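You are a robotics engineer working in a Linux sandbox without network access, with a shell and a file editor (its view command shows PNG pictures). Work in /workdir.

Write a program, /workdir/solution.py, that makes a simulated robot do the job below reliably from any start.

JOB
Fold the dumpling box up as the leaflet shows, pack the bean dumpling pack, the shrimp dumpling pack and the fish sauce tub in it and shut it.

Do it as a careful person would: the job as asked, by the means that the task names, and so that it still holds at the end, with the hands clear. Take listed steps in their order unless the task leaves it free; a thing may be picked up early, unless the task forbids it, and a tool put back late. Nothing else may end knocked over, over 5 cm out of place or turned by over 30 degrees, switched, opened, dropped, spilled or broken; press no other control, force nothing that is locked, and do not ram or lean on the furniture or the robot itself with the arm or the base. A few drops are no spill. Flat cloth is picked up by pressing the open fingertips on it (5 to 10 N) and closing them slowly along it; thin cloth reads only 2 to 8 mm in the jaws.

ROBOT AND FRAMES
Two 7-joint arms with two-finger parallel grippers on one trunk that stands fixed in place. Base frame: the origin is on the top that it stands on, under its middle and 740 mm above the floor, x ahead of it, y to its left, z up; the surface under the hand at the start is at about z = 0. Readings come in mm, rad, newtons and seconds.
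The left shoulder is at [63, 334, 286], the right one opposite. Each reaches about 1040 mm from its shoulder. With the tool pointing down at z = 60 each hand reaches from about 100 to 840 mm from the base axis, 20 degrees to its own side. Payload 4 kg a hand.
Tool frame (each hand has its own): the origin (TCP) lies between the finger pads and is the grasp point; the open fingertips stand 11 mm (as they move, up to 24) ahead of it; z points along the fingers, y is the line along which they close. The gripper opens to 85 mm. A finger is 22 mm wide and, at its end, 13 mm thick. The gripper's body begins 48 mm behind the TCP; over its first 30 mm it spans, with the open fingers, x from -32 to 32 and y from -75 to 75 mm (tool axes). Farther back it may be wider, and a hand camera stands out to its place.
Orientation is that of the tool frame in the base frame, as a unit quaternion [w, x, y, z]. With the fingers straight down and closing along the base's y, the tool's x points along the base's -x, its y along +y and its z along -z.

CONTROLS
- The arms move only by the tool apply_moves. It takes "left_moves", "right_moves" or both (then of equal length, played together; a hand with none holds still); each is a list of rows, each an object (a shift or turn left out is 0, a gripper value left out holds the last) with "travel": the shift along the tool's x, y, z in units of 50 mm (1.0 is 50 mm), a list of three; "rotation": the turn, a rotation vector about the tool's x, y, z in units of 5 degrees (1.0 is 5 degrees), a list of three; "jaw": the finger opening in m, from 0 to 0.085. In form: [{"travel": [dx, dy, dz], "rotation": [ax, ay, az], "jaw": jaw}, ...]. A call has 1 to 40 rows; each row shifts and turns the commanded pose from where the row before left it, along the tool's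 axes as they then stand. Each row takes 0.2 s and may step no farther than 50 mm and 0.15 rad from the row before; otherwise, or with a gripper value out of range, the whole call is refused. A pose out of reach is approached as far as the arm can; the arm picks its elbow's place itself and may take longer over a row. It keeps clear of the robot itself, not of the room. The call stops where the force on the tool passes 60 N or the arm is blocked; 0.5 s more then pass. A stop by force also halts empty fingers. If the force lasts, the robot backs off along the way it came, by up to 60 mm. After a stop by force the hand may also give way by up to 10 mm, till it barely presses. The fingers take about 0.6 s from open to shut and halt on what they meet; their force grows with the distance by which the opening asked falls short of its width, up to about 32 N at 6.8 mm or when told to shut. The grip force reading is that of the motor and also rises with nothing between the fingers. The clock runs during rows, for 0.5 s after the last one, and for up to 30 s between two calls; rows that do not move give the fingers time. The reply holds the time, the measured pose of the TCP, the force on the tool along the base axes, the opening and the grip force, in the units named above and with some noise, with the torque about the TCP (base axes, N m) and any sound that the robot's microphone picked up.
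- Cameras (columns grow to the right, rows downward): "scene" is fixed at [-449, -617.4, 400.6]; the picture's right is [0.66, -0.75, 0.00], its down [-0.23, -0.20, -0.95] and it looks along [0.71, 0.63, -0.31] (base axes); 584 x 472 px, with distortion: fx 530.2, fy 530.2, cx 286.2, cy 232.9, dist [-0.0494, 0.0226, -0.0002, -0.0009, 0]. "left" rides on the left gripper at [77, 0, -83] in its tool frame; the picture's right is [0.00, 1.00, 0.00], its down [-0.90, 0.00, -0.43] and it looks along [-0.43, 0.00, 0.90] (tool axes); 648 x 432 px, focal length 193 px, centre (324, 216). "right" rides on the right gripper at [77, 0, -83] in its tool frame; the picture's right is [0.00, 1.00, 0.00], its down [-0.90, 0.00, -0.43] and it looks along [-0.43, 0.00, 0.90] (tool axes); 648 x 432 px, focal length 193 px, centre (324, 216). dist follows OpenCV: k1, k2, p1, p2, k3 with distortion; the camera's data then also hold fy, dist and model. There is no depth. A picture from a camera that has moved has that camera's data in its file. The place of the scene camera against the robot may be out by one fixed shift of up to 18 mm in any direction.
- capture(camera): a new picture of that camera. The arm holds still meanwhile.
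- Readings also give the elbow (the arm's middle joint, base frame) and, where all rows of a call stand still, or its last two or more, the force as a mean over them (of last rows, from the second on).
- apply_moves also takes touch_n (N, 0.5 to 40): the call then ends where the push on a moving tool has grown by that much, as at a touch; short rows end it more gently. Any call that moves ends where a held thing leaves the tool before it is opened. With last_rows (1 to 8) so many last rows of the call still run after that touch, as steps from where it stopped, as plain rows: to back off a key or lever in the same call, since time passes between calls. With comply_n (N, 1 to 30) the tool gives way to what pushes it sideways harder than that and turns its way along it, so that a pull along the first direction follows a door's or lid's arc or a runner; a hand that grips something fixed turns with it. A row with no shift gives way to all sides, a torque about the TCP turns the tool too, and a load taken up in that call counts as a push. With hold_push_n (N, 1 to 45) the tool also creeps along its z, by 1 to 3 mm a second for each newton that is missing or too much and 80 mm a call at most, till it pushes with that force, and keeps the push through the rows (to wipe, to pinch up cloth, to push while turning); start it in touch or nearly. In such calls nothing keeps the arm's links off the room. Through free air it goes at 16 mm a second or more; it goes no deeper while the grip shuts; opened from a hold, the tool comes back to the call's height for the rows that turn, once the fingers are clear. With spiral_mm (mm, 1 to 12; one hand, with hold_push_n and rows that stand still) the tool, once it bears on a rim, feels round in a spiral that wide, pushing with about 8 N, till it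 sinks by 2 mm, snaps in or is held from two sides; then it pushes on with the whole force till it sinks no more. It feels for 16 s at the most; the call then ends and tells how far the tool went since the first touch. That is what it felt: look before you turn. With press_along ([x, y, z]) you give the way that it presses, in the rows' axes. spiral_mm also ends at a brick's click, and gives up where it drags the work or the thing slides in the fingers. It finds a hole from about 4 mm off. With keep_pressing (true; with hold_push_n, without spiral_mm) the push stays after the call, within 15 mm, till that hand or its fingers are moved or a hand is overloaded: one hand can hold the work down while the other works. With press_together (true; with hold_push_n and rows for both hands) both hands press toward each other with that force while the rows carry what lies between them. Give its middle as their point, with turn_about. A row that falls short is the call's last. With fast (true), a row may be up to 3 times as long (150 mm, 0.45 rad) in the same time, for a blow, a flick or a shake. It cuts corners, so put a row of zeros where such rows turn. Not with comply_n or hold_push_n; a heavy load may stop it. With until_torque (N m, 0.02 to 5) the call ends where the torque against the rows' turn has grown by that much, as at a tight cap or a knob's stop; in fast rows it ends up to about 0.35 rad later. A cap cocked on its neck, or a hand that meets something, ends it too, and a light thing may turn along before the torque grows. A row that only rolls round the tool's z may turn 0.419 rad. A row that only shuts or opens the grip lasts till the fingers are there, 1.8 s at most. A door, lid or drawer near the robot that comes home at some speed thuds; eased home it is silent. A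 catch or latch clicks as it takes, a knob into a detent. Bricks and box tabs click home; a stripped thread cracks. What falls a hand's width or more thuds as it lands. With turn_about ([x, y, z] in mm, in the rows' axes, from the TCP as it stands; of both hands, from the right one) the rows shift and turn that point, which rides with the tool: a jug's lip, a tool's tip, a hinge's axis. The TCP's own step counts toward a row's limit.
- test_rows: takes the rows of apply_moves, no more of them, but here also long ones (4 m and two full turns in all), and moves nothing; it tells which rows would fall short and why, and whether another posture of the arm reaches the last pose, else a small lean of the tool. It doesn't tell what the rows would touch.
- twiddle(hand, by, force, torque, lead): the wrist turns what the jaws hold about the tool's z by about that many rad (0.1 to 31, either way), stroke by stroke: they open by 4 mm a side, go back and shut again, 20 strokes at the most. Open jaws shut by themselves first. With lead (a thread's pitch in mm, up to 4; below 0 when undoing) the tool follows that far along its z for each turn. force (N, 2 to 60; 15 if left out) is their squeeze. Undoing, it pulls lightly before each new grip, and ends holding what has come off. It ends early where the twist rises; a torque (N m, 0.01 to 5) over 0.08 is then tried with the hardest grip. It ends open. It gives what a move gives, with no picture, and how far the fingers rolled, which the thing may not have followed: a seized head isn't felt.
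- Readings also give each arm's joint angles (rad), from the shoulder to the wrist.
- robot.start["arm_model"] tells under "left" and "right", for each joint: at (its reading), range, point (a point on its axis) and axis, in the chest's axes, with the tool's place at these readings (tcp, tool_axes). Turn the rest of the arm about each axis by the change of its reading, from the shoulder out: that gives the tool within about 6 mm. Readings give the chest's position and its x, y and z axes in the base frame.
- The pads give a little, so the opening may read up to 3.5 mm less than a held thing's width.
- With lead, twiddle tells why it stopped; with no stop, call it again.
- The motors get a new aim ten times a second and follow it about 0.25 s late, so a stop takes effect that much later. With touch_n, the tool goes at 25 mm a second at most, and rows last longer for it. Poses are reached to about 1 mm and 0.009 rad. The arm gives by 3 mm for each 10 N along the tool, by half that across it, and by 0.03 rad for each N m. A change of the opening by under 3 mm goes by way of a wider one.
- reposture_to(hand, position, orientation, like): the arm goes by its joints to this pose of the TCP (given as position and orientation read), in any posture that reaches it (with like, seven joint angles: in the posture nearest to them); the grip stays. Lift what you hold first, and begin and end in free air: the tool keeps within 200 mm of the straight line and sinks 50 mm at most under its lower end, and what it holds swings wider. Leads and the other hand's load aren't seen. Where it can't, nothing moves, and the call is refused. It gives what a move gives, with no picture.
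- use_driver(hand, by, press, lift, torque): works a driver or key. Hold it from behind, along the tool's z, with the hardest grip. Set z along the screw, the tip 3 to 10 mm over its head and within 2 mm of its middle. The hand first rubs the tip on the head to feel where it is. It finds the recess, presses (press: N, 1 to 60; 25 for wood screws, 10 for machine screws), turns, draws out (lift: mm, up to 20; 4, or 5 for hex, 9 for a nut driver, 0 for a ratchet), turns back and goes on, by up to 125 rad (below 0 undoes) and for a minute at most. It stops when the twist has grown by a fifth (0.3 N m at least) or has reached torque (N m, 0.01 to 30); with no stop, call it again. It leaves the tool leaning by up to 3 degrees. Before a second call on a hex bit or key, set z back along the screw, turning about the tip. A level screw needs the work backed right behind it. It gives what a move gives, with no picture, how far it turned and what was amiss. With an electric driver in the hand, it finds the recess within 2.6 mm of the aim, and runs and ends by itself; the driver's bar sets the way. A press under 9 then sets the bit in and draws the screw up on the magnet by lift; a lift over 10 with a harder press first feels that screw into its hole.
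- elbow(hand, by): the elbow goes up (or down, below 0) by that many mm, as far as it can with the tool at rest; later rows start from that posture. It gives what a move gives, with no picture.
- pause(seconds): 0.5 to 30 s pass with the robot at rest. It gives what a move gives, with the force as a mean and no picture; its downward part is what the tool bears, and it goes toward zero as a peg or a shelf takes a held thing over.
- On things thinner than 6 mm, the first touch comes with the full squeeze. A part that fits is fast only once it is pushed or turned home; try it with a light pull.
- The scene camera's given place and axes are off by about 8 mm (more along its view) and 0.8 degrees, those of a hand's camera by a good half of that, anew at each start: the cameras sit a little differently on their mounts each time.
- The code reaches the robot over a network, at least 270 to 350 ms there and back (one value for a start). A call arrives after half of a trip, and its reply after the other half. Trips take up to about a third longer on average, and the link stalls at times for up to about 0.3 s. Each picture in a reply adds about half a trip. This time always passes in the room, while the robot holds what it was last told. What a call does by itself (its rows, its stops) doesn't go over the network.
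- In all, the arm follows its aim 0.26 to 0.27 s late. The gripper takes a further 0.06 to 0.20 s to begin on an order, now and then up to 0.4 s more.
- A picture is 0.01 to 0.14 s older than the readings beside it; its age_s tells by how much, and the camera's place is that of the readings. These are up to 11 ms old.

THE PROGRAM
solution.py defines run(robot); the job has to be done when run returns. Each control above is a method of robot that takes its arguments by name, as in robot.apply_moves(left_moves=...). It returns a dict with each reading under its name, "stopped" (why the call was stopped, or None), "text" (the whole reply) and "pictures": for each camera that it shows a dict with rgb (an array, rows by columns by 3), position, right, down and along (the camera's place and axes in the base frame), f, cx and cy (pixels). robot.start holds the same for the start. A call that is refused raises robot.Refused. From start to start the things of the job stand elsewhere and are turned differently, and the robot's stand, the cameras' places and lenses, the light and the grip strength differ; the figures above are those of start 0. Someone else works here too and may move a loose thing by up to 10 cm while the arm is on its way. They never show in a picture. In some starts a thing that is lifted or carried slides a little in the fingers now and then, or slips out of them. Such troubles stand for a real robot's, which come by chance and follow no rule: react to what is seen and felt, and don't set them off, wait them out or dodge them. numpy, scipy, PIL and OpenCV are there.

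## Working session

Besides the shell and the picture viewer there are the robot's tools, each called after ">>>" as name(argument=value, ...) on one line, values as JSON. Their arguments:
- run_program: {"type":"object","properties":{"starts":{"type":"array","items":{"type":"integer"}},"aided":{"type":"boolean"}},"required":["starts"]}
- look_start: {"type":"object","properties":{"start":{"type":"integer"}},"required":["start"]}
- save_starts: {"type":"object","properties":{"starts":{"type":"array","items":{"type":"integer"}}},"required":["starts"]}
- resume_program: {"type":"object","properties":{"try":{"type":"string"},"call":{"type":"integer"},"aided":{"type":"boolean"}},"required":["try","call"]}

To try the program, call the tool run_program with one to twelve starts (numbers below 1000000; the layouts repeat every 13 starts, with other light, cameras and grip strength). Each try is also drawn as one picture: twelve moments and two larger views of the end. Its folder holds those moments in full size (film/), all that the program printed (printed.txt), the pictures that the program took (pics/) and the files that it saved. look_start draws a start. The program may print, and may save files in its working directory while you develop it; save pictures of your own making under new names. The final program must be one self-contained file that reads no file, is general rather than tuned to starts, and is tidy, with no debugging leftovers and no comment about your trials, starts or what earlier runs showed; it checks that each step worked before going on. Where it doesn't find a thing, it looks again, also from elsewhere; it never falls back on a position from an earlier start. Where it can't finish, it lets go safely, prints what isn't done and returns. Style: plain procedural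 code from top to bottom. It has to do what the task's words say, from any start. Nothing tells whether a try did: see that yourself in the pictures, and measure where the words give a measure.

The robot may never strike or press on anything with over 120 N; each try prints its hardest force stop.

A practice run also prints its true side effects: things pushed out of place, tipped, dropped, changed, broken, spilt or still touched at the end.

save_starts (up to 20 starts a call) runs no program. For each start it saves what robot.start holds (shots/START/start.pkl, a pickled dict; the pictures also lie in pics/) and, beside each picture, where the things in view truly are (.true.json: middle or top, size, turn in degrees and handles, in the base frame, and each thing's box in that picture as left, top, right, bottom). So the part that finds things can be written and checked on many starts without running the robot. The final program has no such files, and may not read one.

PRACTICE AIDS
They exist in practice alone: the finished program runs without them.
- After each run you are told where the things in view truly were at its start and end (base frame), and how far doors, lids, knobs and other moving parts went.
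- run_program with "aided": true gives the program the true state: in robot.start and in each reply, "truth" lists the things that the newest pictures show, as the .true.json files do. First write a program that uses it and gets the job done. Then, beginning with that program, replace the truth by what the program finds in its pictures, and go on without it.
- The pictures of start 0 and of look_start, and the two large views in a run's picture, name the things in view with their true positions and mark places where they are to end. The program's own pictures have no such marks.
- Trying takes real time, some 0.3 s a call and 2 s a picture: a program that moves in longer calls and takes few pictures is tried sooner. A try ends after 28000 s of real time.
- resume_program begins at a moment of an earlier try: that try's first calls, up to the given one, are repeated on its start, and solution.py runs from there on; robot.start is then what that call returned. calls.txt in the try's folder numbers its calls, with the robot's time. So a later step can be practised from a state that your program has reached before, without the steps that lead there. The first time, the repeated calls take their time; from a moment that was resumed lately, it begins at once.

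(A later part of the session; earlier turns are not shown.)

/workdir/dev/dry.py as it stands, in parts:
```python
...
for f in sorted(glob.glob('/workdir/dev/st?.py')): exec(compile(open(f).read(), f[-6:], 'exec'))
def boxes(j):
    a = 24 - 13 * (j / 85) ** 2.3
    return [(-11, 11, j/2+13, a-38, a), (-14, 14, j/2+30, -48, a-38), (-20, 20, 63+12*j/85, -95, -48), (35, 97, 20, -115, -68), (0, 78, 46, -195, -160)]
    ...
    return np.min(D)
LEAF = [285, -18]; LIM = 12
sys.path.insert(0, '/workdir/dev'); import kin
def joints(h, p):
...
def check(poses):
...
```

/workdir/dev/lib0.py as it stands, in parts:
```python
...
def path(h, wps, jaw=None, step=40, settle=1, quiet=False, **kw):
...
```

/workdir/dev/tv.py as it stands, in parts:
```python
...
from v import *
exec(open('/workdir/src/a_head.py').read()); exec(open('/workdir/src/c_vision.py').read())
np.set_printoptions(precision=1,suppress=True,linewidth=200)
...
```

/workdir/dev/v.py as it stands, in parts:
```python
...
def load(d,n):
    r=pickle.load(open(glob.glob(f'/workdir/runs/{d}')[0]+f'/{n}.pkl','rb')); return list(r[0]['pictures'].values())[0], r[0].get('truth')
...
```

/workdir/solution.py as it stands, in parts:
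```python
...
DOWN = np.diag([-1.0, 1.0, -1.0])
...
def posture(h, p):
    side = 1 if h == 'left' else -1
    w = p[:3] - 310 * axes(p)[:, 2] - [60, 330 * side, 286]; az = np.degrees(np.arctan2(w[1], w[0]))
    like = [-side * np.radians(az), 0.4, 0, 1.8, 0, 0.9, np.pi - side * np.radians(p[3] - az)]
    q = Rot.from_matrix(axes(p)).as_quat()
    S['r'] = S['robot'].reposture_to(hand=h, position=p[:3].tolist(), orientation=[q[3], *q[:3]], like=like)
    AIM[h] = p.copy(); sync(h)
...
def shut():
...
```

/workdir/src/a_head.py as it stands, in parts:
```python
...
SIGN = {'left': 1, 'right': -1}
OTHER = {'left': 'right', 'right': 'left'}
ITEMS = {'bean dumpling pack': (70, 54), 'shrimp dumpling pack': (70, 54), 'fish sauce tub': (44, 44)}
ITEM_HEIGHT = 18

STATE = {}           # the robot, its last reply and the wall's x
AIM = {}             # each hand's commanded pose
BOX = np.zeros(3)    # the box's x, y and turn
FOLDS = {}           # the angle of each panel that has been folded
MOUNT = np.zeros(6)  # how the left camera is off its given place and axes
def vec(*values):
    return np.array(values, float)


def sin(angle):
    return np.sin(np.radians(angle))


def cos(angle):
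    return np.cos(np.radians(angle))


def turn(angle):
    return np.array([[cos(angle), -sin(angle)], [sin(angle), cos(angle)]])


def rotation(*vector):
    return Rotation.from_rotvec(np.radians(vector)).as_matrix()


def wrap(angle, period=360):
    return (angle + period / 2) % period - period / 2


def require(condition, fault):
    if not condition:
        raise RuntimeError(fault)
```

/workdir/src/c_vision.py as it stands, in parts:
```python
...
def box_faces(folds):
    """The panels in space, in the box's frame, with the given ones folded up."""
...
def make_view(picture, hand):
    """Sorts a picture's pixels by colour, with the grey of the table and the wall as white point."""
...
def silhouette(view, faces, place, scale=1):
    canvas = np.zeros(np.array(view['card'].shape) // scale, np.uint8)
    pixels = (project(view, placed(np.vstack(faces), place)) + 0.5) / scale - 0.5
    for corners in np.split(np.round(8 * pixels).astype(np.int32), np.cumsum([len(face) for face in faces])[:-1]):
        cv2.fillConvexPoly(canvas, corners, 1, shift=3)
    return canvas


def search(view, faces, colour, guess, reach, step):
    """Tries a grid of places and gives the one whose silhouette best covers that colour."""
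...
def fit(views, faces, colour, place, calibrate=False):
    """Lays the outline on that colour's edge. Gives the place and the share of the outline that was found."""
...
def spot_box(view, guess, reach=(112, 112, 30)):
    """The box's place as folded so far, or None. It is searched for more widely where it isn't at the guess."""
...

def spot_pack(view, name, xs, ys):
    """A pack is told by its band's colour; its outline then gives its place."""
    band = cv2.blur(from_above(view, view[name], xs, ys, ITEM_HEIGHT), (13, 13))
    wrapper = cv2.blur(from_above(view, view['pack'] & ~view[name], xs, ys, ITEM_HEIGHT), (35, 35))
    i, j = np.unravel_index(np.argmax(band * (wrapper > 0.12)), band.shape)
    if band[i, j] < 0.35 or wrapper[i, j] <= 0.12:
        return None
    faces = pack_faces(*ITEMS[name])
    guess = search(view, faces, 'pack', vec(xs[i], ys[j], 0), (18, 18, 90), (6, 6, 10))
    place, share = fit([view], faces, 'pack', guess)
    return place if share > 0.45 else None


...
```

```bash
cd /workdir; for r in 026 035 036 040; do echo == $r; tail -2 runs/${r}_start0/solution.py | cut -c1-900; done; cat runs/040_start0/printed.txt | cut -c1-250 | tail -n +20; python3 dev/plan.py
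```

```text
== 026
    init(robot)
    AIM.update(left=A(283.72, 188.27, 19.59, 183.0, 19.45, 11.03), right=A(265.43, 33.21, 112.22, -267.0, -14.98, -0.79)); JAW.update({'left': 0.0, 'right': 0.0}); BOX[:] = [186.0, 139.0, 3.0]; unpress('left', 70); true_box(); go('left', [at(95, 150, 100, 270, 20), at(90, 150, 60, 270, 20)]); go('right', at(85, -35, 100, -270, 0, -8)); press('right', at(85, -30, 3, -270, 0, -8, tip=24)); P = lift_flat('left', (76, 83.3), (0, 1), 48, 270, 180, -20); go('left', [P(t, 0, 4, 36) for t in (160, 135, 110, 90)] + [P(90, -15, 40)], step=15); unpress('right', 90); phase2(); home(); front_ear('right'); let_go('left'); front_ear('left'); let_go('right'); show('held','left'); true_box(); snap('right','a'); side('right'); roll('right')
== 035
    init(robot)
    AIM.update(left=A(395.5, 402.0, 52.0, 270.0, -1.5, 8.0), right=A(392.0, 288.0, 122.0, -270.0, -1.5, -8.0)); JAW.update({'left': 0.0, 'right': 40.0}); BOX[:] = [445.0, 344.0, 0.0]; snap('right'); true_box(); side('right'); roll('right'); hold('right'); let_go('left'); snap('left'); true_box(); side('left'); roll('left'); let_go('right'); snap('right','a'); snap('scene','b'); show('free')
== 036
    init(robot)
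    AIM.update(left=A(441.59, 428.0, 120.81, 360.0, -18.0, 0.0), right=A(394.5, 289.0, 52.0, -270.0, -1.5, -8.0)); JAW.update({'left': 30.0, 'right': 0.0}); BOX[:] = [446.0, 346.0, 0.0]; go('left', at(-20, 150, 200, 360)); shift('right', x=-3.5); show('a'); grip('right', 30); show('b'); shift('right', z=70); show('c'); park(); pack('bean dumpling pack', 3); pack('shrimp dumpling pack', 21); pack('fish sauce tub', 39); go('left', at(-40, 150, 200, 360)); snap('left'); true_box(); finish()
== 040
    init(robot)
    AIM.update(left=A(406.0, 496.0, 200.0, 360.0, 0.0, 0.0), right=A(300.0, -560.0, 330.0, -180.0, 0.0, 0.0)); JAW.update({'left': 56.0, 'right': 30.0}); BOX[:] = [435.0, 346.0, 0.0]; snap('left'); true_box(); finish()
tuck pinch t696 bw=85 fw=91 lbe=90 liw=83 llw=93 low=90 lwt=97 l=-2 rlw=93 rwt=96 tf=20 ([365.0, 344.0, 4.0], 0.0, 2) | r [ 60.8 -25.  221.2] e[ 0.3  1.3 -3.8] F[-1.1 -0.1 -0. ] g2.0 q[-0.4  1.1  0.4] 
bent t700 bw=85 fw=91 lbe=90 liw=83 llw=92 low=90 lwt=97 l=2 rlw=93 rwt=96 tf=61 ([364.0, 344.0, 4.0], 0.0, 2) | r [ 28.7 -24.7 201.8] e[0.8 1.6 0.8] F[-1.  -2.8  0.6] g2.0 q[ 0.4  1.6 -1.1] 
rest t708 bw=85 fw=90 lbe=90 liw=83 llw=92 low=90 lwt=97 l=2 riw=84 rlw=93 tf=25 ([365.0, 344.0, 3.0], 0.0, 1) | r [ 39.8 -48.9 268.9] e[2.2 3.2 0.3] F[-1.1 -0.5  0.3] g30.4 q[-0.5  1.3  0.1] 
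tuck 50 55 t717 bw=85 fw=90 lbe=90 liw=83 llw=92 low=90 lwt=97 l=15 riw=84 rlw=93 tf=38 ([364.0, 344.0, 3.0], 0.0, 1) | r [ 15.5 -26.8 229.6] e[1.1 3.2 0. ] F[ 1.1  0.8 -0.4] g0.0 q[-0.8  1.2  1.5] 
tuck 58 85 t720 bw=85 fw=90 lbe=90 liw=83 llw=92 low=90 lwt=97 l=19 rlw=93 rwt=96 tf=58 ([364.0, 344.0, 2.0], 0.0, 0) | r [ 12.1 -27.2 206.8] e[0.6 2.7 0.2] F[ 0.3 -0.6  1.8] g0.0 q[-0.7  1.3  1.3] 
tuck 70 98 t721 bw=85 fw=90 lbe=90 liw=83 llw=92 low=90 lwt=97 l=13 rlw=93 rwt=96 tf=90 ([364.0, 344.0, 2.0], 0.0, 0) | r [ 22.5 -27.  197. ] e[-0.3  2.9  1.3] F[-0.8 -0.6  2.6] g0.0 q[-0.7  1.3  1.3] 
tucked t724 bw=85 fw=90 lbe=90 liw=83 llw=92 low=90 lwt=97 l=6 riw=84 rwt=96 tf=45 ([364.0, 344.0, 2.0], 0.0, 1) | r [-39.2 -67.6 273.3] e[ 0.5  2.4 -0.2] F[-0.2  0.2 -0.3] g0.0 q[-0.8  1.4  1.4] 
ready t738 fw=90 liw=83 llw=92 low=90 lwt=96 l=7 riw=84 rlw=93 row=90 rwt=96 tf=44 ([380.0, 342.0, 1.0], -5.0, 0) | l [ 88.5  25.1 167.1] e[-1.3 -3.  -2.8] F[-0.4 -0.4  0.5] g0.3 q[ 0.6  2.  -2.1] | r [-82.1  -0.9  37.1] e[1.8 2.8 1.4] F[-0.3 -0.1  1
lid t744 fw=90 liw=83 llw=92 low=90 lwt=96 l=46 riw=84 rlw=93 row=90 rwt=96 tf=44 ([443.0, 342.0, 1.0], 2.0, 0) | l [  0.4  26.7 150.8] e[ 1.8 -1.4 -1.5] F[ 0.7 -0.7  0.6] g0.3 q[ 0.6  2.1 -2. ] | r [-80.2  -1.7  35.9] e[1.2 2.  0.2] F[-2.2  0.6  0.6
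aside t751 bw=90 fw=90 lbe=90 liw=83 llw=92 low=90 lwt=96 l=46 rlw=93 rwt=96 tf=44 ([443.0, 342.0, 1.0], 2.0, 0) 
t2 t755 fw=90 liw=83 llw=92 low=90 lwt=96 l=58 riw=84 rlw=93 row=90 rwt=96 tf=108 ([443.0, 342.0, 1.0], 2.0, 0) | l [  0.3  26.9 150.8] e[ 1.7 -1.2 -1.5] F[0.1 0.1 0.3] g0.3 q[ 0.6  2.1 -2. ] | r [-67.1 -35.8 100.7] e[1.7 2.  0.3] F[-1.3  0.2  0.8] g
in 54 t756 fw=90 liw=83 llw=92 low=90 lwt=96 l=58 riw=84 rlw=93 row=90 rwt=96 tf=108 ([443.0, 342.0, 1.0], 2.0, 0) | l [ -3.8  27.2 142.9] e[ 1.5 -0.9 -2.8] F[-0.1  0.1 -0.2] g0.3 q[ 0.5  2.1 -2. ] | r [-67.  -35.8 100.9] e[1.8 2.  0.5] F[-1.1 -0.5  
in 58 t758 fw=90 liw=83 llw=92 low=90 lwt=96 l=58 riw=84 rlw=93 row=90 rwt=96 tf=108 ([443.0, 342.0, 1.0], 2.0, 0) | l [ -7.4  27.5 139.3] e[ 1.2 -0.6 -1.7] F[ 0.1  0.1 -0.2] g0.3 q[ 0.5  2.1 -1.9] | r [-67.  -35.8 100.9] e[1.8 2.  0.5] F[-1.2 -0.3  
in 62 t760 fw=90 liw=83 llw=92 low=90 lwt=96 l=60 riw=84 rlw=93 row=90 rwt=96 tf=108 ([442.0, 343.0, 1.0], 2.0, 0) | l [-10.5  28.1 134.6] e[ 1.  -0.  -1.5] F[1.9 0.  1.2] g0.3 q[ 0.5  2.2 -1.9] | r [-67.  -35.3  99.5] e[ 1.8  2.5 -0.9] F[-1.7 -0.4 -
in 66 t761 fw=90 liw=83 llw=92 low=90 lwt=96 l=64 riw=84 rlw=93 row=90 rwt=96 tf=108 ([442.0, 343.0, 1.0], 2.0, 0) | l [-12.8  27.5 129.8] e[ 1.3 -0.6 -1.2] F[0.5 1.2 2.4] g0.3 q[ 0.5  2.2 -1.9] | r [-67.1 -35.1  99.6] e[ 1.7  2.7 -0.8] F[-1.9  0.5 -
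r off t763 bw=90 fw=90 lbe=90 liw=83 llw=92 low=90 lwt=96 l=65 rlw=93 rwt=96 tf=106 ([442.0, 343.0, 1.0], 2.0, 0) 
down t766 bw=90 fw=90 lbe=90 liw=83 llw=92 low=90 lwt=96 l=92 rlw=93 rwt=96 tf=87 ([442.0, 343.0, 1.0], 2.0, 0) | l [-20.4  27.4  92.5] e[ 1.1 -0.7 -0.9] F[-0.7  0.2  5. ] g0.3 q[ 0.5  2.2 -1.7] 
a86 t768 bw=90 fw=90 lbe=90 liw=83 llw=92 low=90 lwt=96 l=92 rlw=93 rwt=96 tf=87 ([442.0, 343.0, 1.0], 2.0, 0) 
up t771 fw=90 lbe=90 liw=83 llw=92 low=90 lwt=96 l=92 riw=84 rlw=93 rwt=96 tf=87 ([442.0, 343.0, 1.0], 2.0, 0) | l [-20.2  27.3 163.1] e[ 1.1 -0.8 -0.3] F[ 0.5  0.3 -0.3] g0.3 q[ 0.6  2.1 -2. ] 
later t792 fw=90 lbe=90 liw=83 llw=92 low=90 lwt=96 l=92 riw=84 rlw=93 rwt=96 tf=87 ([442.0, 343.0, 1.0], 2.0, 0) 
```

View /workdir/tmp/a.png

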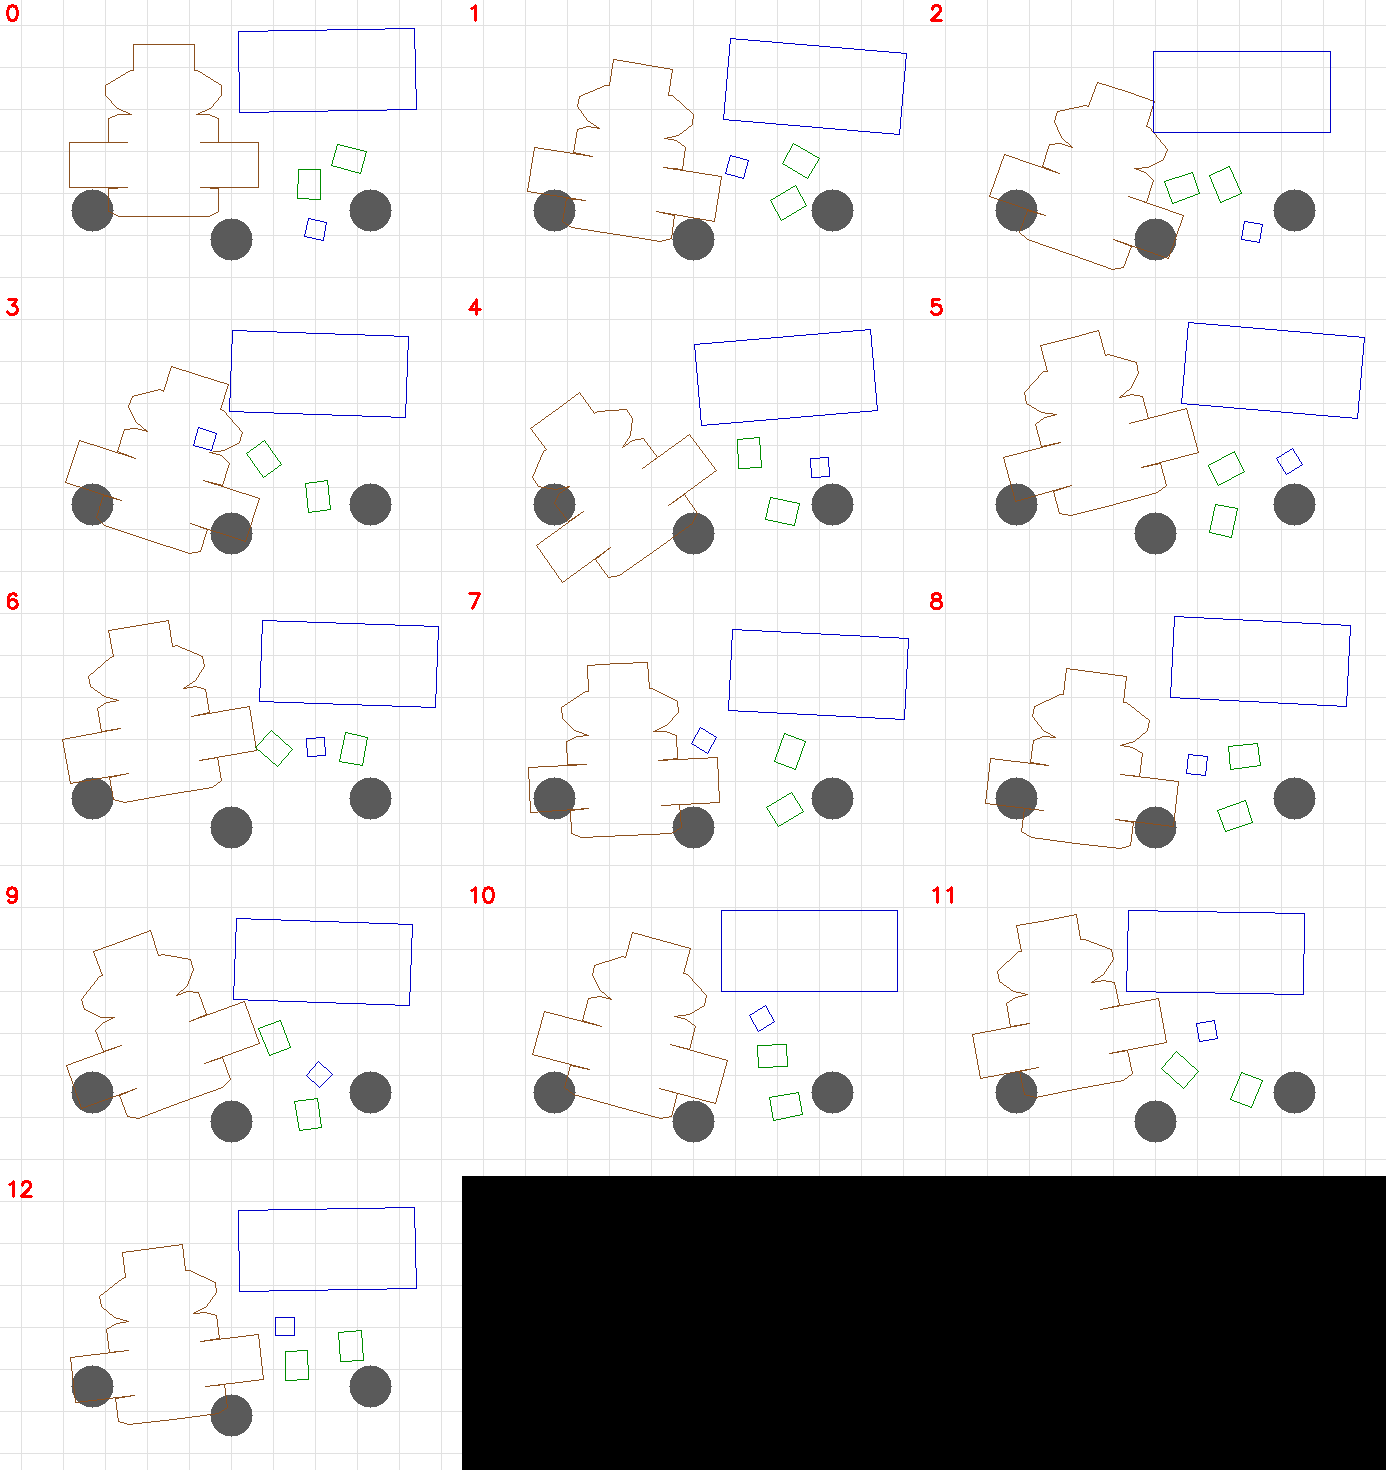

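```bash
cd /workdir; cat > src/b_motion.py <<'E'


# ---------------------------------------------------------------- arms

def axes(pose):
    return rotation(-pose[5], pose[4], 0) @ rotation(0, 0, pose[3]) @ DOWN


def pose_of(position, frame, near_spin):
    up = -frame[:, 2]
    slope = np.hypot(up[0], up[1])
    lean = up[:2] / max(slope, 1e-9) * np.degrees(np.arctan2(slope, up[2]))
    level = rotation(lean[1], -lean[0], 0) @ frame @ DOWN
    return np.r_[position, near_spin + wrap(np.degrees(np.arctan2(level[1, 0], level[0, 0])) - near_spin), lean]


def backed(pose, distance):
    """The pose drawn back along the fingers."""
    return np.r_[pose[:3] - distance * axes(pose)[:, 2], pose[3:]]


def moved(pose, x=0, y=0, z=0):
    return pose + vec(x, y, z, 0, 0, 0)


def at(u, v, z, spin=0, lean_u=0, lean_v=0, place=BOX):
    """The pose that has the tool's point at this spot of the box, or of another place."""
    return np.r_[place[:2] + turn(place[2]) @ [u, v], z, spin + place[2], turn(place[2]) @ [lean_u, lean_v]]


def tip_at(*spot, jaw=0, place=BOX):
    """The same for the fingertips, which come forward as the jaws shut."""
    return backed(at(*spot, place=place), TIP - 13 * (jaw / 85) ** 2.3)


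def wrist_from_shoulder(hand, pose):
    """How far the wrist is from the shoulder, and in which direction."""
    x, y, z = backed(pose, 310)[:3] - SHOULDER * [1, SIGN[hand], 1]
    return np.linalg.norm([x, y, z]), np.degrees(np.arctan2(y, x))


def call(control, **arguments):
    STATE['reply'] = getattr(STATE['robot'], control)(**arguments)
    trace_call(control)  #DEV
    return STATE['reply']


def measured(hand):
    w, x, y, z = STATE['reply'][hand + '_orientation']
    joints = np.degrees(STATE['reply'][hand + '_joint angles'])
    near_spin = AIM[hand][3] if hand in AIM else SIGN[hand] * (180 - joints[6] - joints[0] + joints[2])
    return pose_of(STATE['reply'][hand + '_position'], Rotation.from_quat([x, y, z, w]).as_matrix(), near_spin)


def force(hand):
    return vec(*(STATE['reply'].get(hand + '_mean force') or STATE['reply'][hand + '_wrist_force']))


def gap(hand):
    return STATE['reply'][hand + '_finger_gap']


def row(start, end):
    frame = axes(start)
    return {'travel': (frame.T @ (end[:3] - start[:3]) / 50).tolist(),
            'rotation': (Rotation.from_matrix(frame.T @ axes(end)).as_rotvec(degrees=True) / 5).tolist()}


def in_steps(ways, step, rest):
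    """Cuts the hands' ways into equally many short steps, and adds some that stand still."""
    corners = np.stack([np.vstack([AIM[hand], way]) for hand, way in ways.items()], 1)
    poses = []
    for start, end in zip(corners, corners[1:]):
        length, angle = np.linalg.norm((end - start).reshape(-1, 2, 3), axis=2).max(0)
        poses += list(np.linspace(start, end, 1 + int(np.ceil(max(length / step, angle / 8, 1))))[1:])
    return np.array(poses + poses[-1:] * rest)


def move(ways, jaw=None, step=40, rest=2, **options):
    """Takes one hand or both along their ways. Gives False where a touch that was asked for ended the move."""
    poses = in_steps(ways, step, rest)
    check_way(ways, poses, jaw)  #DEV
    while len(poses):
        rows = {}
        for hand, way in zip(ways, poses[:40].transpose(1, 0, 2)):
            rows[hand + '_moves'] = [row(start, end) for start, end in zip([AIM[hand], *way], way)]
            if jaw is not None:
                rows[hand + '_moves'][0]['jaw'] = jaw / 1000
        reply = call('apply_moves', **rows, **options)
        done = min(len(poses), 40)
        if reply['stopped'] or 'out of reach' in reply['text']:
            reached = np.array([measured(hand) for hand in ways])
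            done = 1 + np.argmin(np.linalg.norm(poses[:40] - reached, axis=(1, 2)))
            AIM.update(zip(ways, reached))
            if 'held thing' not in str(reply['stopped']):
                require(reply['stopped'] and options, 'an arm could not go its way')
                return False
        else:
            AIM.update(zip(ways, poses[done - 1]))
        poses = poses[done:]
    for hand in ways:
        if rest > 1 and np.linalg.norm(force(hand)) < 1.5:
            AIM[hand] = moved(AIM[hand], *0.4 * (measured(hand) - AIM[hand])[:3])
    return True


def go(hand, way, **options):
    return move({hand: way}, **options)


def shift(hand, x=0, y=0, z=0, **options):
    return go(hand, moved(AIM[hand], x, y, z), **options)


def grip(hand, jaw):
    go(hand, AIM[hand], jaw=jaw, rest=4)


def take_posture(hand, pose):
    """Goes to the pose with the elbow up and the wrist's roll at the pose's spin."""
    heading = wrist_from_shoulder(hand, pose)[1]
    like = np.radians([-SIGN[hand] * heading, 23, 0, 103, 0, 52, 180 - SIGN[hand] * (pose[3] - heading)])
    x, y, z, w = Rotation.from_matrix(axes(pose)).as_quat()
    reply = call('reposture_to', hand=hand, position=pose[:3].tolist(), orientation=[w, x, y, z], like=like.tolist())
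    require(not reply['stopped'], 'an arm could not take its working posture')
    AIM[hand] = pose


def bear(hand, direction, newtons, first=0, most=10):
    """Goes on in that direction till the hand pushes with about that force, and gives the force."""
    direction = vec(*direction)
    stiffness = 3.0 if direction[2] else 1.7
    step, gone = first, 0
    for _ in range(6):
        shift(hand, *direction * step, step=5, rest=3)
        gone += step
        push = -force(hand) @ direction
        if abs(push - newtons) < 0.5 + 0.2 * newtons or gone >= most:
            break
        step = min(np.clip((newtons - push) / stiffness, -4, 4) + 0.7 * (push < 0.8), most - gone)
    return push


def press(hand, pose, newtons):
    """Sets the fingertips on the card and presses it to the table."""
    go(hand, moved(pose, z=14))
    go(hand, pose, step=6, rest=0)
    require(bear(hand, (0, 0, -1), newtons, newtons / 3, 14) > newtons / 3, 'the fingers found nothing to press on')


def look(hand='left'):
    reply = STATE['robot'].capture(camera=hand)
    trace_picture(reply)  #DEV
    return make_view(reply['pictures'][hand], hand)
E
python3 - <<'P'
s=open('/workdir/src/a_head.py').read()
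s=s.replace("ITEM_HEIGHT = 18\n","ITEM_HEIGHT = 18\nDOWN = np.diag([-1.0, 1.0, -1.0])\nSHOULDER = np.array([60.0, 330.0, 286.0])\nTIP = 24             # how far the shut fingertips stand ahead of the tool's point\n")
open('/workdir/src/a_head.py','w').write(s)
P
cat > src/z_dev.py <<'E'


import pickle, inspect, os
np.set_printoptions(precision=1, suppress=True, linewidth=200)
DEV = {'n': 0, 'truth': {}, 'jaw': {'left': 85, 'right': 85}}
def log(*a): open('log.txt', 'a').write(' '.join(map(str, a)) + '\n')
def where(): return '/'.join(f.function for f in inspect.stack()[::-1] if f.filename == inspect.stack()[0].filename and f.function not in ('run', 'where', 'trace_call', 'call', 'move', 'go', 'shift', 'trace_picture', 'look', 'check_way', 'do_job', '<module>', '<listcomp>'))
def true_state(r):
    T = {t['name'].replace('dumpling box ', ''): t for t in r.get('truth') or []}
    DEV['truth'].update(T); b = T.get('dumpling box')
    ab = lambda n: ''.join(w[0] for w in n.split())
    return ' '.join('%s=%.0f' % (ab(n), t['now']) for n, t in sorted(T.items()) if abs(t.get('now', 0)) > 1) + (' B%s y%.0f t%.0f' % (np.array(b['centre']), wrap(b['yaw'] + 90), b['tilt']) if b else '')
def note(r): return [l[:110] for l in r['text'].split('\n') if not l.startswith(('left_', 'right_', 'chest', 'clock', 'left joints', 'right joints', 'hardest', 'stops so'))] or ''
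def trace_call(control):
    r = STATE['reply']; DEV['n'] += 1; out = []
    for h, p in DEV.pop('moving', {}).items():
        m = measured(h); out.append('| %s %s e%s F%s g%.1f' % (h[0], np.r_[turn(-BOX[2]) @ (m[:2] - BOX[:2]), m[2]], (m - p)[:3], force(h), gap(h)))
    log('#%d t%.0f' % (DEV['n'], r['clock']), where(), true_state(r), *out, note(r))
def trace_picture(r):
    DEV['n'] += 1; true_state(r)
    pickle.dump((r, dict(FOLDS), BOX.copy(), MOUNT.copy(), where()), open('p%03d.pkl' % DEV['n'], 'wb'))
    log('#%d PIC' % DEV['n'], where())
def check_way(ways, poses, jaw):
    DEV['moving'] = dict(zip(ways, poses[-1]))
    for h, way in zip(ways, poses.transpose(1, 0, 2)):
        d = np.array([wrist_from_shoulder(h, p)[0] for p in way]); x = max(backed(p, 310)[0] for p in way); wall = STATE.get('wall', 450)
        if x > wall - 58 or d.min() < 262 or d.max() > 730: log('WRIST', where(), h, way[-1], 'x %.0f d %.0f..%.0f' % (x, d.min(), d.max()))
def trace(*a): log('  >>', *a)
def mark(name):
    keep = {k: v for k, v in STATE.items() if k not in ('robot', 'reply')}
    pickle.dump((keep, dict(AIM), BOX.copy(), dict(FOLDS), MOUNT.copy()), open('state_%03d.pkl' % DEV['n'], 'wb')); log('MARK', DEV['n'], name)
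def restore(robot, path):
    keep, aim, box, folds, mount = pickle.loads(path)
    STATE.update(keep, robot=robot, reply=robot.start); AIM.update(aim); BOX[:] = box; FOLDS.update(folds); MOUNT[:] = mount
    if 'left_position' not in robot.start: call('pause', seconds=0.5)
E
cat > src/d_fold.py <<'E'


# ---------------------------------------------------------------- getting ready

def get_ready():
    """Brings both hands up into their working posture."""
    for hand, y in (('right', -160), ('left', 150)):
        AIM[hand] = measured(hand)
        go(hand, np.r_[300, min(AIM[hand][1], y), 310, AIM[hand][3:]], jaw=85)
    take_posture('right', vec(270, -330, 320, -180, 0, 0))
    take_posture('left', vec(280, 150, 280, 180, 0, 0))


def find_blank():
    """Looks at the blank from three sides, which also tells how the camera sits on its mount."""
    faces = box_faces(FOLDS)
    for height in (230, 270):
        views = []
        for x, y, spin in ((250, 190, 180), (230, 130, 90), (290, 200, 0)):
            go('left', vec(x, y, height, spin, 0, 0))
            views.append(look())
        guess = search(views[0], faces, 'card', vec(150, 190, 0), (144, 144, 60), (16, 16, 10))
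        BOX[:], share = fit(views, faces, 'card', fit(views[:1], faces, 'card', guess)[0], calibrate=True)
        trace('blank', BOX, share, MOUNT)  #DEV
        if share > 0.6:
            return
        MOUNT[:] = 0
    raise RuntimeError('the blank was not found')


def feel_wall():
    go('left', vec(350, 190, 210, 0, -25, 0), jaw=0)
    require(not shift('left', x=200, step=10, touch_n=3), 'no wall was found behind the table')
    pose = measured('left')
    STATE['wall'] = (pose[:3] + axes(pose) @ [-11, 0, TIP])[0]
    trace('wall', STATE['wall'])  #DEV
    go('left', vec(330, 190, 230, 0, -10, 0), jaw=85)


def find_box(pose):
    """Updates the box's place from that pose of the left hand, or from nearby, and gives the view."""
    for offset in ((0, 0, 0), (0, 20, 30), (-20, -20, 50)):
        go('left', moved(pose, *offset), jaw=85)
        view = look()
        place = spot_box(view, BOX)
        trace('box', place)  #DEV
        if place is not None:
            BOX[:] = place
            return view
    raise RuntimeError('the box was lost from sight')


def look_at_blank():
    return find_box(vec(STATE['wall'] - 190, 360, 240, 270, 0, 0))


def look_at_box():
    return find_box(vec(STATE['wall'] - 135, BOX[1] + 60, 240, 270, 0, 0))


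def drag_blank():
    """Slides the blank square to the wall: first away from the leaflet, then till it nearly touches the wall."""
    goal = vec(STATE['wall'] - 300, 275, 0)
    for _ in range(7):
        look_at_blank()
        miss = goal - BOX
        if abs(miss[0]) < 6 and abs(miss[1]) < 12 and abs(miss[2]) < 2:
            return
        go('left', vec(STATE['wall'] - 190, 480, 240, 270, 0, 0))
        go('right', [moved(at(150, 0, 320, -180), y=-60), at(150, 0, 120, -180)][AIM['right'][2] < 200:], jaw=85)
        press('right', at(150, 0, 13, -180), 3)
        end = at(150, 0, AIM['right'][2], -180, place=goal + np.clip(0.1 * miss, -3, 3))
        go('right', [np.r_[min(AIM['right'][0], end[0]), end[1:]], end], step=20)
        shift('right', z=30)
        go('right', vec(STATE['wall'] - 250, 140, 150, -180, 0, 0))
    raise RuntimeError('the blank could not be brought to the wall')


# ---------------------------------------------------------------- folding the tray

def lift_flap(hand, crease, out, length, spin, lean, last):
    """Folds a flat flap up to the last angle.

    The finger's side first carries the flap's edge up by friction, which leaves it a little open. Then the finger goes
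    under it and sweeps it over.
    """
    inward = np.r_[-turn(BOX[2]) @ out, 0]
    edge, table = 0, abs(12 * sin(lean))

    def on_arc(angle, push=0, rise=0, radius=length):
        u, v = crease + vec(*out) * (radius * cos(angle) + 11 + edge - push)
        return tip_at(u, v, table + radius * sin(angle) + rise, spin, -out[1] * lean, out[0] * lean)

    go(hand, on_arc(0, -7, 50), jaw=0)
    for _ in range(3):
        go(hand, on_arc(0, -7, 10))
        go(hand, on_arc(0, -7), step=5, rest=0)
        bear(hand, (0, 0, -1), 2.5, 0.5, 8)
        table += AIM[hand][2] - on_arc(0)[2]
        go(hand, on_arc(0), step=4, rest=0)
        bear(hand, inward, 7.5, 3.5)
        edge -= (measured(hand) - on_arc(0))[:3] @ inward
        go(hand, [on_arc(angle, 4.5) for angle in range(0, 31, 5)], step=6, rest=3)
        carried = -force(hand) @ inward > 3
        go(hand, on_arc(30, -15), step=10, rest=0)
        if carried:
            break
        edge = 0
    go(hand, [on_arc(0, -8, 1), on_arc(8, 3, -0.11 * length)], step=10, rest=0)
    go(hand, [on_arc(angle, 3, -0.135 * length) for angle in range(10, 65, 5)], step=6, rest=0)
    go(hand, [on_arc(angle, 0, 1, 0.75 * length) for angle in np.linspace(80, last, 9)], step=8)
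    back = [on_arc(angle, 0, 4, 0.75 * length) for angle in np.linspace(last - 15, 90, 4)]
    go(hand, back + [on_arc(90, -15, 40)], step=15, rest=0)


def crease_back_ear(side):
    """Lays a back ear right over, so that it stays upright, while the other hand holds the back wall down."""
    for _ in range(3):
        if side == 'right':
            go('right', at(70, -150, 90, -270, -15))
            go('left', at(110, 60, 100, 180, 20, 10), jaw=0)
            press('left', tip_at(92, 40, 6, 180, 20, 10), 20)
            lift_flap('right', (80, -83.3), (0, -1), 48, -270, -15, 180)
            shift('left', z=70)
        else:
            go('left', at(95, 150, 100, 270, 20))
            go('right', at(85, -35, 110, -270, 0, -8), jaw=0)
            press('right', tip_at(85, -30, 3, -270, 0, -8), 20)
            lift_flap('left', (76, 83.3), (0, 1), 48, 270, -20, 180)
            shift('right', z=90)
        shift('left', z=60, rest=0)
        go('right', at(40, -150, 150, -225))
        FOLDS[side + ' back ear'] = 90
        if panel_angle(look_at_blank(), side + ' back ear', range(0, 91, 15)) > 50:
            return
    raise RuntimeError(f'the {side} back ear would not stay up')


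def raise_back_wall():
    """Turns the back wall up by its right ear and sets it against the wall, where the left hand holds the box down."""
    for _ in range(3):
        go('right', [at(90, -70, 120, -180, 15), at(106, -80, 76, -180, 20)], jaw=30)
        go('right', at(91, -82.5, 32, -180, 22))
        grip('right', 0)
        if gap('right') > 1:
            break
        go('right', backed(AIM['right'], 100), jaw=30)
        look_at_blank()
    require(gap('right') > 1, 'the right back ear could not be gripped')
    go('left', vec(STATE['wall'] - 160, 500, 200, 360, 0, 0), jaw=0)
    start, way = BOX.copy(), []
    for angle in np.linspace(4, 74, 15):
        BOX[:] = min(STATE['wall'] - 62 - 235 * cos(angle), start[0] + 4 * angle), start[1], start[2] * max(0, 1 - angle / 40)
        u, z = turn(angle) @ [37.5, 31] + [53.5, 1 + angle / 40]
        way.append(at(u, -82.5, z, -180, 22 - angle))
    go('right', way, step=10)
    FOLDS['back wall'] = 74
    find_box(vec(STATE['wall'] - 170, BOX[1] + 110, 240, 270, 0, 0))
    go('left', [at(-10, 110, 200, 360, 5, 25), tip_at(0, 30, 90, 360, 4, 25)], jaw=0)
    press('left', tip_at(0, 15, 5, 360, 4, 22), 5)
    grip('right', 25)
    go('right', [backed(AIM['right'], 50), at(-70, -110, 150, -180, -15)])
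    BOX[:] = STATE['wall'] - 54, 345 + 1.1 * (500 - STATE['wall']), 0
    go('left', np.r_[tip_at(8, 15, 5, 360, -4, 15)[:2], AIM['left'][2], 360, -4, 15], step=8)
    FOLDS['back wall'] = 90


def front_wall_pose(hand, u=-54.5, v=55, z=52, lean=8):
    return at(u, SIGN[hand] * v, z, SIGN[hand] * 270, -1.5, SIGN[hand] * lean)


def raise_front_wall():
    """Folds the front wall past upright, then takes it in the right hand and pushes the box home by it."""
    bear('left', (0, 0, -1), 18, 3)
    go('right', at(-140, -62, 130, 0, 0, -15))
    lift_flap('right', (-53.5, -62), (-1, 0), 68, 0, 22, 124)
    go('right', [at(-130, -120, 150, 0, 0, -10), at(-130, -120, 150, -270, 0, -10), front_wall_pose('right', -70, 88, 125, 20)], jaw=60)
    go('right', front_wall_pose('right', -70, 62, 54, 20))
    go('right', front_wall_pose('right', -54.5, 62, 52, 20), jaw=0, step=4, rest=4)
    require(gap('right') > 1, 'the front wall did not come up')
    bear('left', (0, 0, -1), 2.5, -4)
    bear('right', (1, 0, 0), 7, 3, 16)
    go('left', backed(AIM['left'], 130))
    FOLDS['front wall'] = 90
    look_at_box()


def turn_front_ear(hand):
    """Sweeps a front ear right round with the open jaws and pinches it to the front wall; it then stays turned in."""
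    go(hand, front_wall_pose(hand, -105, 115, 120), jaw=40)
    go(hand, front_wall_pose(hand, -105, 115))
    go(hand, [front_wall_pose(hand, u, v) for u, v in ((-85, 115), (-65, 110), (-54.5, 97), (-54.5, 57))], step=12)
    grip(hand, 0)
    require(gap(hand) > 3.5, f'the {hand} front ear did not turn in')
    go(hand, front_wall_pose(hand, -50.5, 57))
    FOLDS[hand + ' front ear'] = 100


def hold_front_wall(hand):
    go(hand, [at(-100, SIGN[hand] * 160, 130, spin) for spin in (AIM[hand][3], SIGN[hand] * 270)]
       + [front_wall_pose(hand, v=65, z=120)], jaw=30)
    go(hand, front_wall_pose(hand))
    grip(hand, 0)
    require(gap(hand) > 1, 'the front wall could not be gripped')
    go(hand, front_wall_pose(hand, -50.5))


def let_go(hand):
    shift(hand, x=-3.5, rest=0)
    grip(hand, 40)
    go(hand, backed(AIM[hand], 75))


def raise_side_wall(hand):
    """The other hand tips the box, so that a finger gets under the side strip and can sweep it upright."""
    s, holder, spin = SIGN[hand], OTHER[hand], FORWARD[hand]
    level = AIM[holder]

    def tipped(angle):
        v, z = turn(angle) @ [85.5 + s * (level[1] - BOX[1]), level[2]]
        return vec(level[0] - 3, BOX[1] + s * (v - 85.5), z, level[3], level[4], level[5] - s * angle)

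    def under(angle, back=0):
        lean, radius = np.interp(angle, [50, 88], [26, 18]), np.interp(angle, [40, 88], [100, 122])
        u = np.interp(angle, [45, 88], [-39.5, -35.5]) - 11 * cos(lean) - back
        return tip_at(u, s * (99.5 + radius * cos(angle)), radius * sin(angle) - 20.5 - 11 * sin(lean),
                      spin, -lean, np.interp(angle, [40, 75], [8 * (s > 0), 0]))

    go(hand, [at(-100, s * 160, 130, AIM[hand][3]), at(-100, s * 160, 130, spin)], jaw=0)
    go(holder, [tipped(0), tipped(5), tipped(10)], step=8, rest=1)
    go(hand, [under(35, 35), under(19, 25)])
    go(hand, under(19), step=10, rest=1)
    move({hand: [under(25), under(31)], holder: [tipped(5), tipped(0)]}, step=8, rest=1)
    go(holder, level, rest=1)
    go(hand, [under(angle) for angle in range(40, 89, 8)], step=14, rest=1)


def roll_inner_wall(hand):
    """Rolls the strip over the ears and down inside, and presses on its top till the tabs click into the floor."""
    s, spin = SIGN[hand], FORWARD[hand]

    def astride(inner_pad, z, jaw):
        return tip_at(3, s * (inner_pad + jaw / 2), z, spin, -18, jaw=jaw)

    go(hand, [astride(85, 108, 0), astride(65, 97, 0), astride(45, 78, 0)], step=10, rest=1)
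    for pad, z, jaw in ((39, 76, 35), (37, 76, 72), (39, 56, 70), (45, 44, 46), (57, 30, 34), (68, 26, 20), (80, 26, 4)):
        go(hand, astride(pad, z, jaw), jaw=jaw, step=6)
    rolled = gap(hand) > 5
    go(hand, astride(80, 8, 4), step=4, rest=1)
    clicks = STATE['reply']['text'].count('click')
    grip(hand, 30)
    shift(hand, z=90)
    if not rolled:
        return False
    go(hand, tip_at(0, s * 83, 90, spin, -12), jaw=0, rest=4)
    for u, z in ((0, 76), (0, 71), (0, 69), (0, 67), (0, 65), (0, 63)):
        if clicks < 2:
            go(hand, tip_at(u, s * 83, z, spin, -12), step=4)
            clicks += STATE['reply']['text'].count('click')
    go(hand, tip_at(-10, s * 83, 110, spin, -12), rest=0)
    trace('clicks', clicks)  #DEV
    return clicks >= 2


def fold_side(hand):
    raise_side_wall(hand)
    require(roll_inner_wall(hand), f'the {hand} side wall did not lock')
    FOLDS.update({hand + ' wall': 90, hand + ' inner wall': 180, hand + ' front ear': 90})


def fold_front_ears():
    turn_front_ear('left')
    let_go('right')
    turn_front_ear('right')
    let_go('right')


def fold_sides():
    fold_side('right')
    hold_front_wall('right')
    let_go('left')
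    look_at_box()
    fold_side('left')
    let_go('right')
    look_at_box()
E
cat > src/y_run.py <<'E'


def survey_test():
    for p in (vec(190, -130, 240, 0, 0, 0), vec(170, -90, 240, 90, 0, 0)):
        go('left', p, jaw=85); look()
    go('left', vec(280, 150, 260, 180, 0, 0))


def run(robot):
    STATE.update(robot=robot, reply=robot.start)
    steps = [(get_ready,), (find_blank,), (feel_wall,), (survey_test,), (drag_blank,), (crease_back_ear, 'right'), (crease_back_ear, 'left'), (raise_back_wall,), (raise_front_wall,), (fold_front_ears,), (fold_sides,)]
    try:
        for step, *arguments in steps:
            mark(step.__name__)  #DEV
            step(*arguments)
    except (RuntimeError, robot.Refused) as fault:
        print('Not done:', step.__name__, fault)
    mark('end')  #DEV
E
python3 - <<'P'
s=open('/workdir/src/a_head.py').read()
s=s.replace("ITEMS = {","FORWARD = {'left': 360, 'right': 0}  # the spin at which a hand's camera looks toward the wall\nITEMS = {")
open('/workdir/src/a_head.py','w').write(s)
s=open('/workdir/src/c_vision.py').read()
s=s.replace('''def spot_pack(''','''def panel_angle(view, name, angles):
    """The angle of that panel with which the box's silhouette fits the picture best."""
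    votes = view['card'].astype(np.float32) - view['plain']
    scores = [np.sum(votes * silhouette(view, box_faces({**FOLDS, name: angle}), BOX)) for angle in angles]
    trace('angle', name, angles[np.argmax(scores)], np.array(scores) - max(scores))  #DEV
    return angles[np.argmax(scores)]


def spot_pack(''')
open('/workdir/src/c_vision.py','w').write(s)
P
cat > dev/build.py <<'E'
"""build.py [final] | [RUN_DIR MARK body]"""
import sys, glob, re, ast
parts = sorted(glob.glob('/workdir/src/[a-y]_*.py'))
s = ''.join(open(p).read() for p in parts)
if sys.argv[1:] == ['final']:
    s = ''.join(l for l in s.splitlines(True) if not l.rstrip().endswith('#DEV'))
else:
    s += open('/workdir/src/z_dev.py').read()
    if len(sys.argv) == 2: s += '\ndef run(robot):\n    STATE.update(robot=robot, reply=robot.start)\n    try:\n        %s\n    except RuntimeError as e: print("FAULT", e)\n    mark("end")\n' % sys.argv[1]
    if len(sys.argv) > 2:
        d = glob.glob('/workdir/runs/' + sys.argv[1] + '*')[0]; n = int(sys.argv[2])
        s += '\ndef run(robot):\n    restore(robot, %r); DEV["n"] = %d\n    try:\n        %s\n    except RuntimeError as e: print("FAULT", e)\n    mark("end")\n' % (open('%s/state_%03d.pkl' % (d, n), 'rb').read(), n, sys.argv[3])
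        print(d.split('/')[-1], [l for l in open(d + '/calls.txt') if l.split()[0] == str(n)])
ast.parse(s); open('/workdir/solution.py', 'w').write(s)
E
python3 dev/build.py; head -8 runs/041_start2/calls.txt
```

```text
1 1.4 s apply_moves
2 3.1 s apply_moves
3 11.4 s reposture_to
4 21.7 s reposture_to
5 23.4 s apply_moves
6 23.7 s capture
7 27.6 s apply_moves
8 28.1 s capture
```

```bash
cd /workdir; cat > dev/dry2.py <<'E'
"""dry run: python3 dev/dry2.py WALL "body" -> prints moves with small clearance"""
import sys, glob, inspect
for f in sorted(glob.glob('/workdir/src/[a-y]_*.py')): exec(compile(open(f).read(), f.split('/')[-1], 'exec'))
np.set_printoptions(precision=0, suppress=True, linewidth=200)
WALL = STATE['wall'] = float(sys.argv[1]); LEAF = [297, 69] if WALL > 470 else [246, 4]; LIM = 10
src = open('/workdir/dev/dry.py').read()
exec(src[src.index('def boxes'):src.index('LEAF = [285')]); exec(src[src.index('sys.path.insert'):src.index('def move(')])
JAW = {'left': 85, 'right': 85}; SEEN = set()
def move(ways, jaw=None, step=40, rest=2, **kw):
    ways = {h: np.vstack([AIM[h], w]) for h, w in ways.items()}; worst = {}
    for h in ways:
        if jaw is not None: JAW[h] = jaw
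    for i in range(len(next(iter(ways.values()))) - 1):
        for t in (0.33, 0.67, 1):
            for h, w in ways.items(): AIM[h] = w[i] + t * (w[i+1] - w[i])
            for k, v in check(AIM).items():
                if k == 'hands' or k[0] in [h[0] for h in ways]: worst[k] = min(worst.get(k, 1e9), v)
    bad = {k: round(v) for k, v in worst.items() if v < LIM and not k.endswith('tab')}
    if bad: print([f'{f.function}:{f.lineno}' for f in inspect.stack() if f.filename[1] == '_' and f.filename[0] > 'c'][::-1], bad)
    return True
def take_posture(h, p): AIM[h] = p
def bear(h, d, n, first=0, most=8): shift(h, *vec(*d) * min(first, 3)); return n
def nop(*a, **k): pass
trace = mark = look = nop
def find_box(pose): go('left', pose, jaw=85)
def panel_angle(*a): return 90
def gap(h): return 7
def measured(h): return AIM[h]
def force(h): return -5 * np.ones(3) * [1, -SIGN[h] , 0]
STATE['reply'] = {'text': 'click click'}
AIM.update(left=vec(280, 150, 260, 180, 0, 0), right=vec(270, -330, 320, -180, 0, 0))
exec(sys.argv[2])
E
for w in 500 450; do echo $w; python3 dev/dry2.py $w "BOX[:]=WALL-300,275,0; look_at_blank(); AIM['right']=vec(WALL-250,140,150,-180,0,0); crease_back_ear('right'); crease_back_ear('left'); raise_back_wall(); raise_front_wall(); fold_front_ears(); fold_sides()"; done
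```

```text
500
['crease_back_ear:120'] {'r-j7': 2}
['crease_back_ear:123', 'lift_flap:94'] {'r-j7': 1}
['crease_back_ear:123', 'lift_flap:96'] {'r-j7': -3}
['crease_back_ear:123', 'lift_flap:97'] {'r-j7': -4}
['crease_back_ear:123', 'lift_flap:98'] {'r-j7': -4}
['crease_back_ear:123', 'lift_flap:100'] {'r-j7': -4}
['crease_back_ear:123', 'lift_flap:101'] {'r-j7': -4}
['crease_back_ear:123', 'lift_flap:103'] {'r-j7': -3}
['crease_back_ear:123', 'lift_flap:105'] {'r-j7': -2}
['crease_back_ear:123', 'lift_flap:109'] {'r-j7': -4}
['crease_back_ear:123', 'lift_flap:110'] {'r-j7': -3}
['crease_back_ear:123', 'lift_flap:111'] {'r-j7': 1}
['crease_back_ear:123', 'lift_flap:113'] {'r-j7': 2}
['raise_back_wall:160'] {'hands': 3}
['raise_back_wall:160'] {'hands': 3}
['raise_back_wall:160'] {'hands': 3}
['raise_back_wall:161'] {'hands': 0}
['raise_back_wall:162'] {'hands': 0}
['fold_sides:283', 'fold_side:267', 'roll_inner_wall:249'] {'l-j7': -27}
['fold_sides:283', 'fold_side:267', 'roll_inner_wall:251'] {'l-j7': -27}
450
['crease_back_ear:120'] {'r-j7': -5}
['crease_back_ear:123', 'lift_flap:94'] {'r-j7': -6}
['crease_back_ear:123', 'lift_flap:96'] {'r-j7': -10}
['crease_back_ear:123', 'lift_flap:97'] {'r-j7': -11}
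['crease_back_ear:123', 'lift_flap:98'] {'r-j7': -11}
['crease_back_ear:123', 'lift_flap:100'] {'r-j7': -10}
['crease_back_ear:123', 'lift_flap:101'] {'r-j7': -10}
['crease_back_ear:123', 'lift_flap:103'] {'r-j7': -10}
['crease_back_ear:123', 'lift_flap:105'] {'r-j7': -8}
['crease_back_ear:123', 'lift_flap:109'] {'r-j7': -10}
['crease_back_ear:123', 'lift_flap:110'] {'r-j7': -9}
['crease_back_ear:123', 'lift_flap:111'] {'r-j7': -5}
['crease_back_ear:123', 'lift_flap:113'] {'r-j7': -4}
['raise_back_wall:160'] {'hands': 3}
['raise_back_wall:160'] {'hands': 3}
['raise_back_wall:160'] {'hands': 3}
['raise_back_wall:161'] {'hands': 0}
['raise_back_wall:162'] {'hands': 0}
['fold_sides:279', 'fold_side:267', 'roll_inner_wall:245'] {'r-far': 2}
['fold_sides:279', 'fold_side:267', 'roll_inner_wall:247'] {'r-far': 6}
```

```bash
cd /workdir; sed -n 156,166p src/d_fold.py; python3 -c "
import pickle;m=pickle.load(open('shots/0/start.pkl','rb'))['arm_model'];print(m['right']['range'])"
```

```text
    go('right', way, step=10)
    FOLDS['back wall'] = 74
    find_box(vec(STATE['wall'] - 170, BOX[1] + 110, 240, 270, 0, 0))
    go('left', [at(-10, 110, 200, 360, 5, 25), tip_at(0, 30, 90, 360, 4, 25)], jaw=0)
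    press('left', tip_at(0, 15, 5, 360, 4, 22), 5)
    grip('right', 25)
    go('right', [backed(AIM['right'], 50), at(-70, -110, 150, -180, -15)])
    BOX[:] = STATE['wall'] - 54, 345 + 1.1 * (500 - STATE['wall']), 0
    go('left', np.r_[tip_at(8, 15, 5, 360, -4, 15)[:2], AIM['left'][2], 360, -4, 15], step=8)
    FOLDS['back wall'] = 90

[[-3.05433, 3.05433], [-2.19911, 2.19911], [-3.05433, 3.05433], [0.03491, 2.53073], [-3.05433, 3.05433], [-2.04204, 2.04204], [-3.05433, 3.05433]]
```

```bash
cd /workdir; python3 - <<'P'
s=open('src/d_fold.py').read()
s=s.replace("press('left', tip_at(0, 15, 5, 360, 4, 22), 5)","press('left', tip_at(-4, 12, 7, 360, 2, 28), 5)")
s=s.replace("tip_at(0, 30, 90, 360, 4, 25)]","tip_at(-4, 30, 90, 360, 2, 28)]")
s=s.replace("go('left', np.r_[tip_at(8, 15, 5, 360, -4, 15)[:2], AIM['left'][2], 360, -4, 15], step=8)","go('left', tip_at(3, 12, backed(AIM['left'], -TIP)[2] - 3.2, 360, -4, 13), step=8)")
open('src/d_fold.py','w').write(s)
P
for w in 500 450; do echo $w; python3 dev/dry2.py $w "BOX[:]=WALL-300,275,0; look_at_blank(); AIM['right']=vec(WALL-250,140,150,-180,0,0);  raise_back_wall(); raise_front_wall()"; done; python3 dev/build.py
```

```text
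500
['raise_back_wall:160'] {'hands': 10}
['raise_back_wall:160'] {'hands': 10}
['raise_back_wall:160'] {'hands': 10}
['raise_back_wall:161'] {'hands': 6}
['raise_back_wall:162'] {'hands': 6}
450
['raise_back_wall:160'] {'hands': 10}
['raise_back_wall:160'] {'hands': 10}
['raise_back_wall:160'] {'hands': 10}
['raise_back_wall:161'] {'hands': 6}
['raise_back_wall:162'] {'hands': 6}
```

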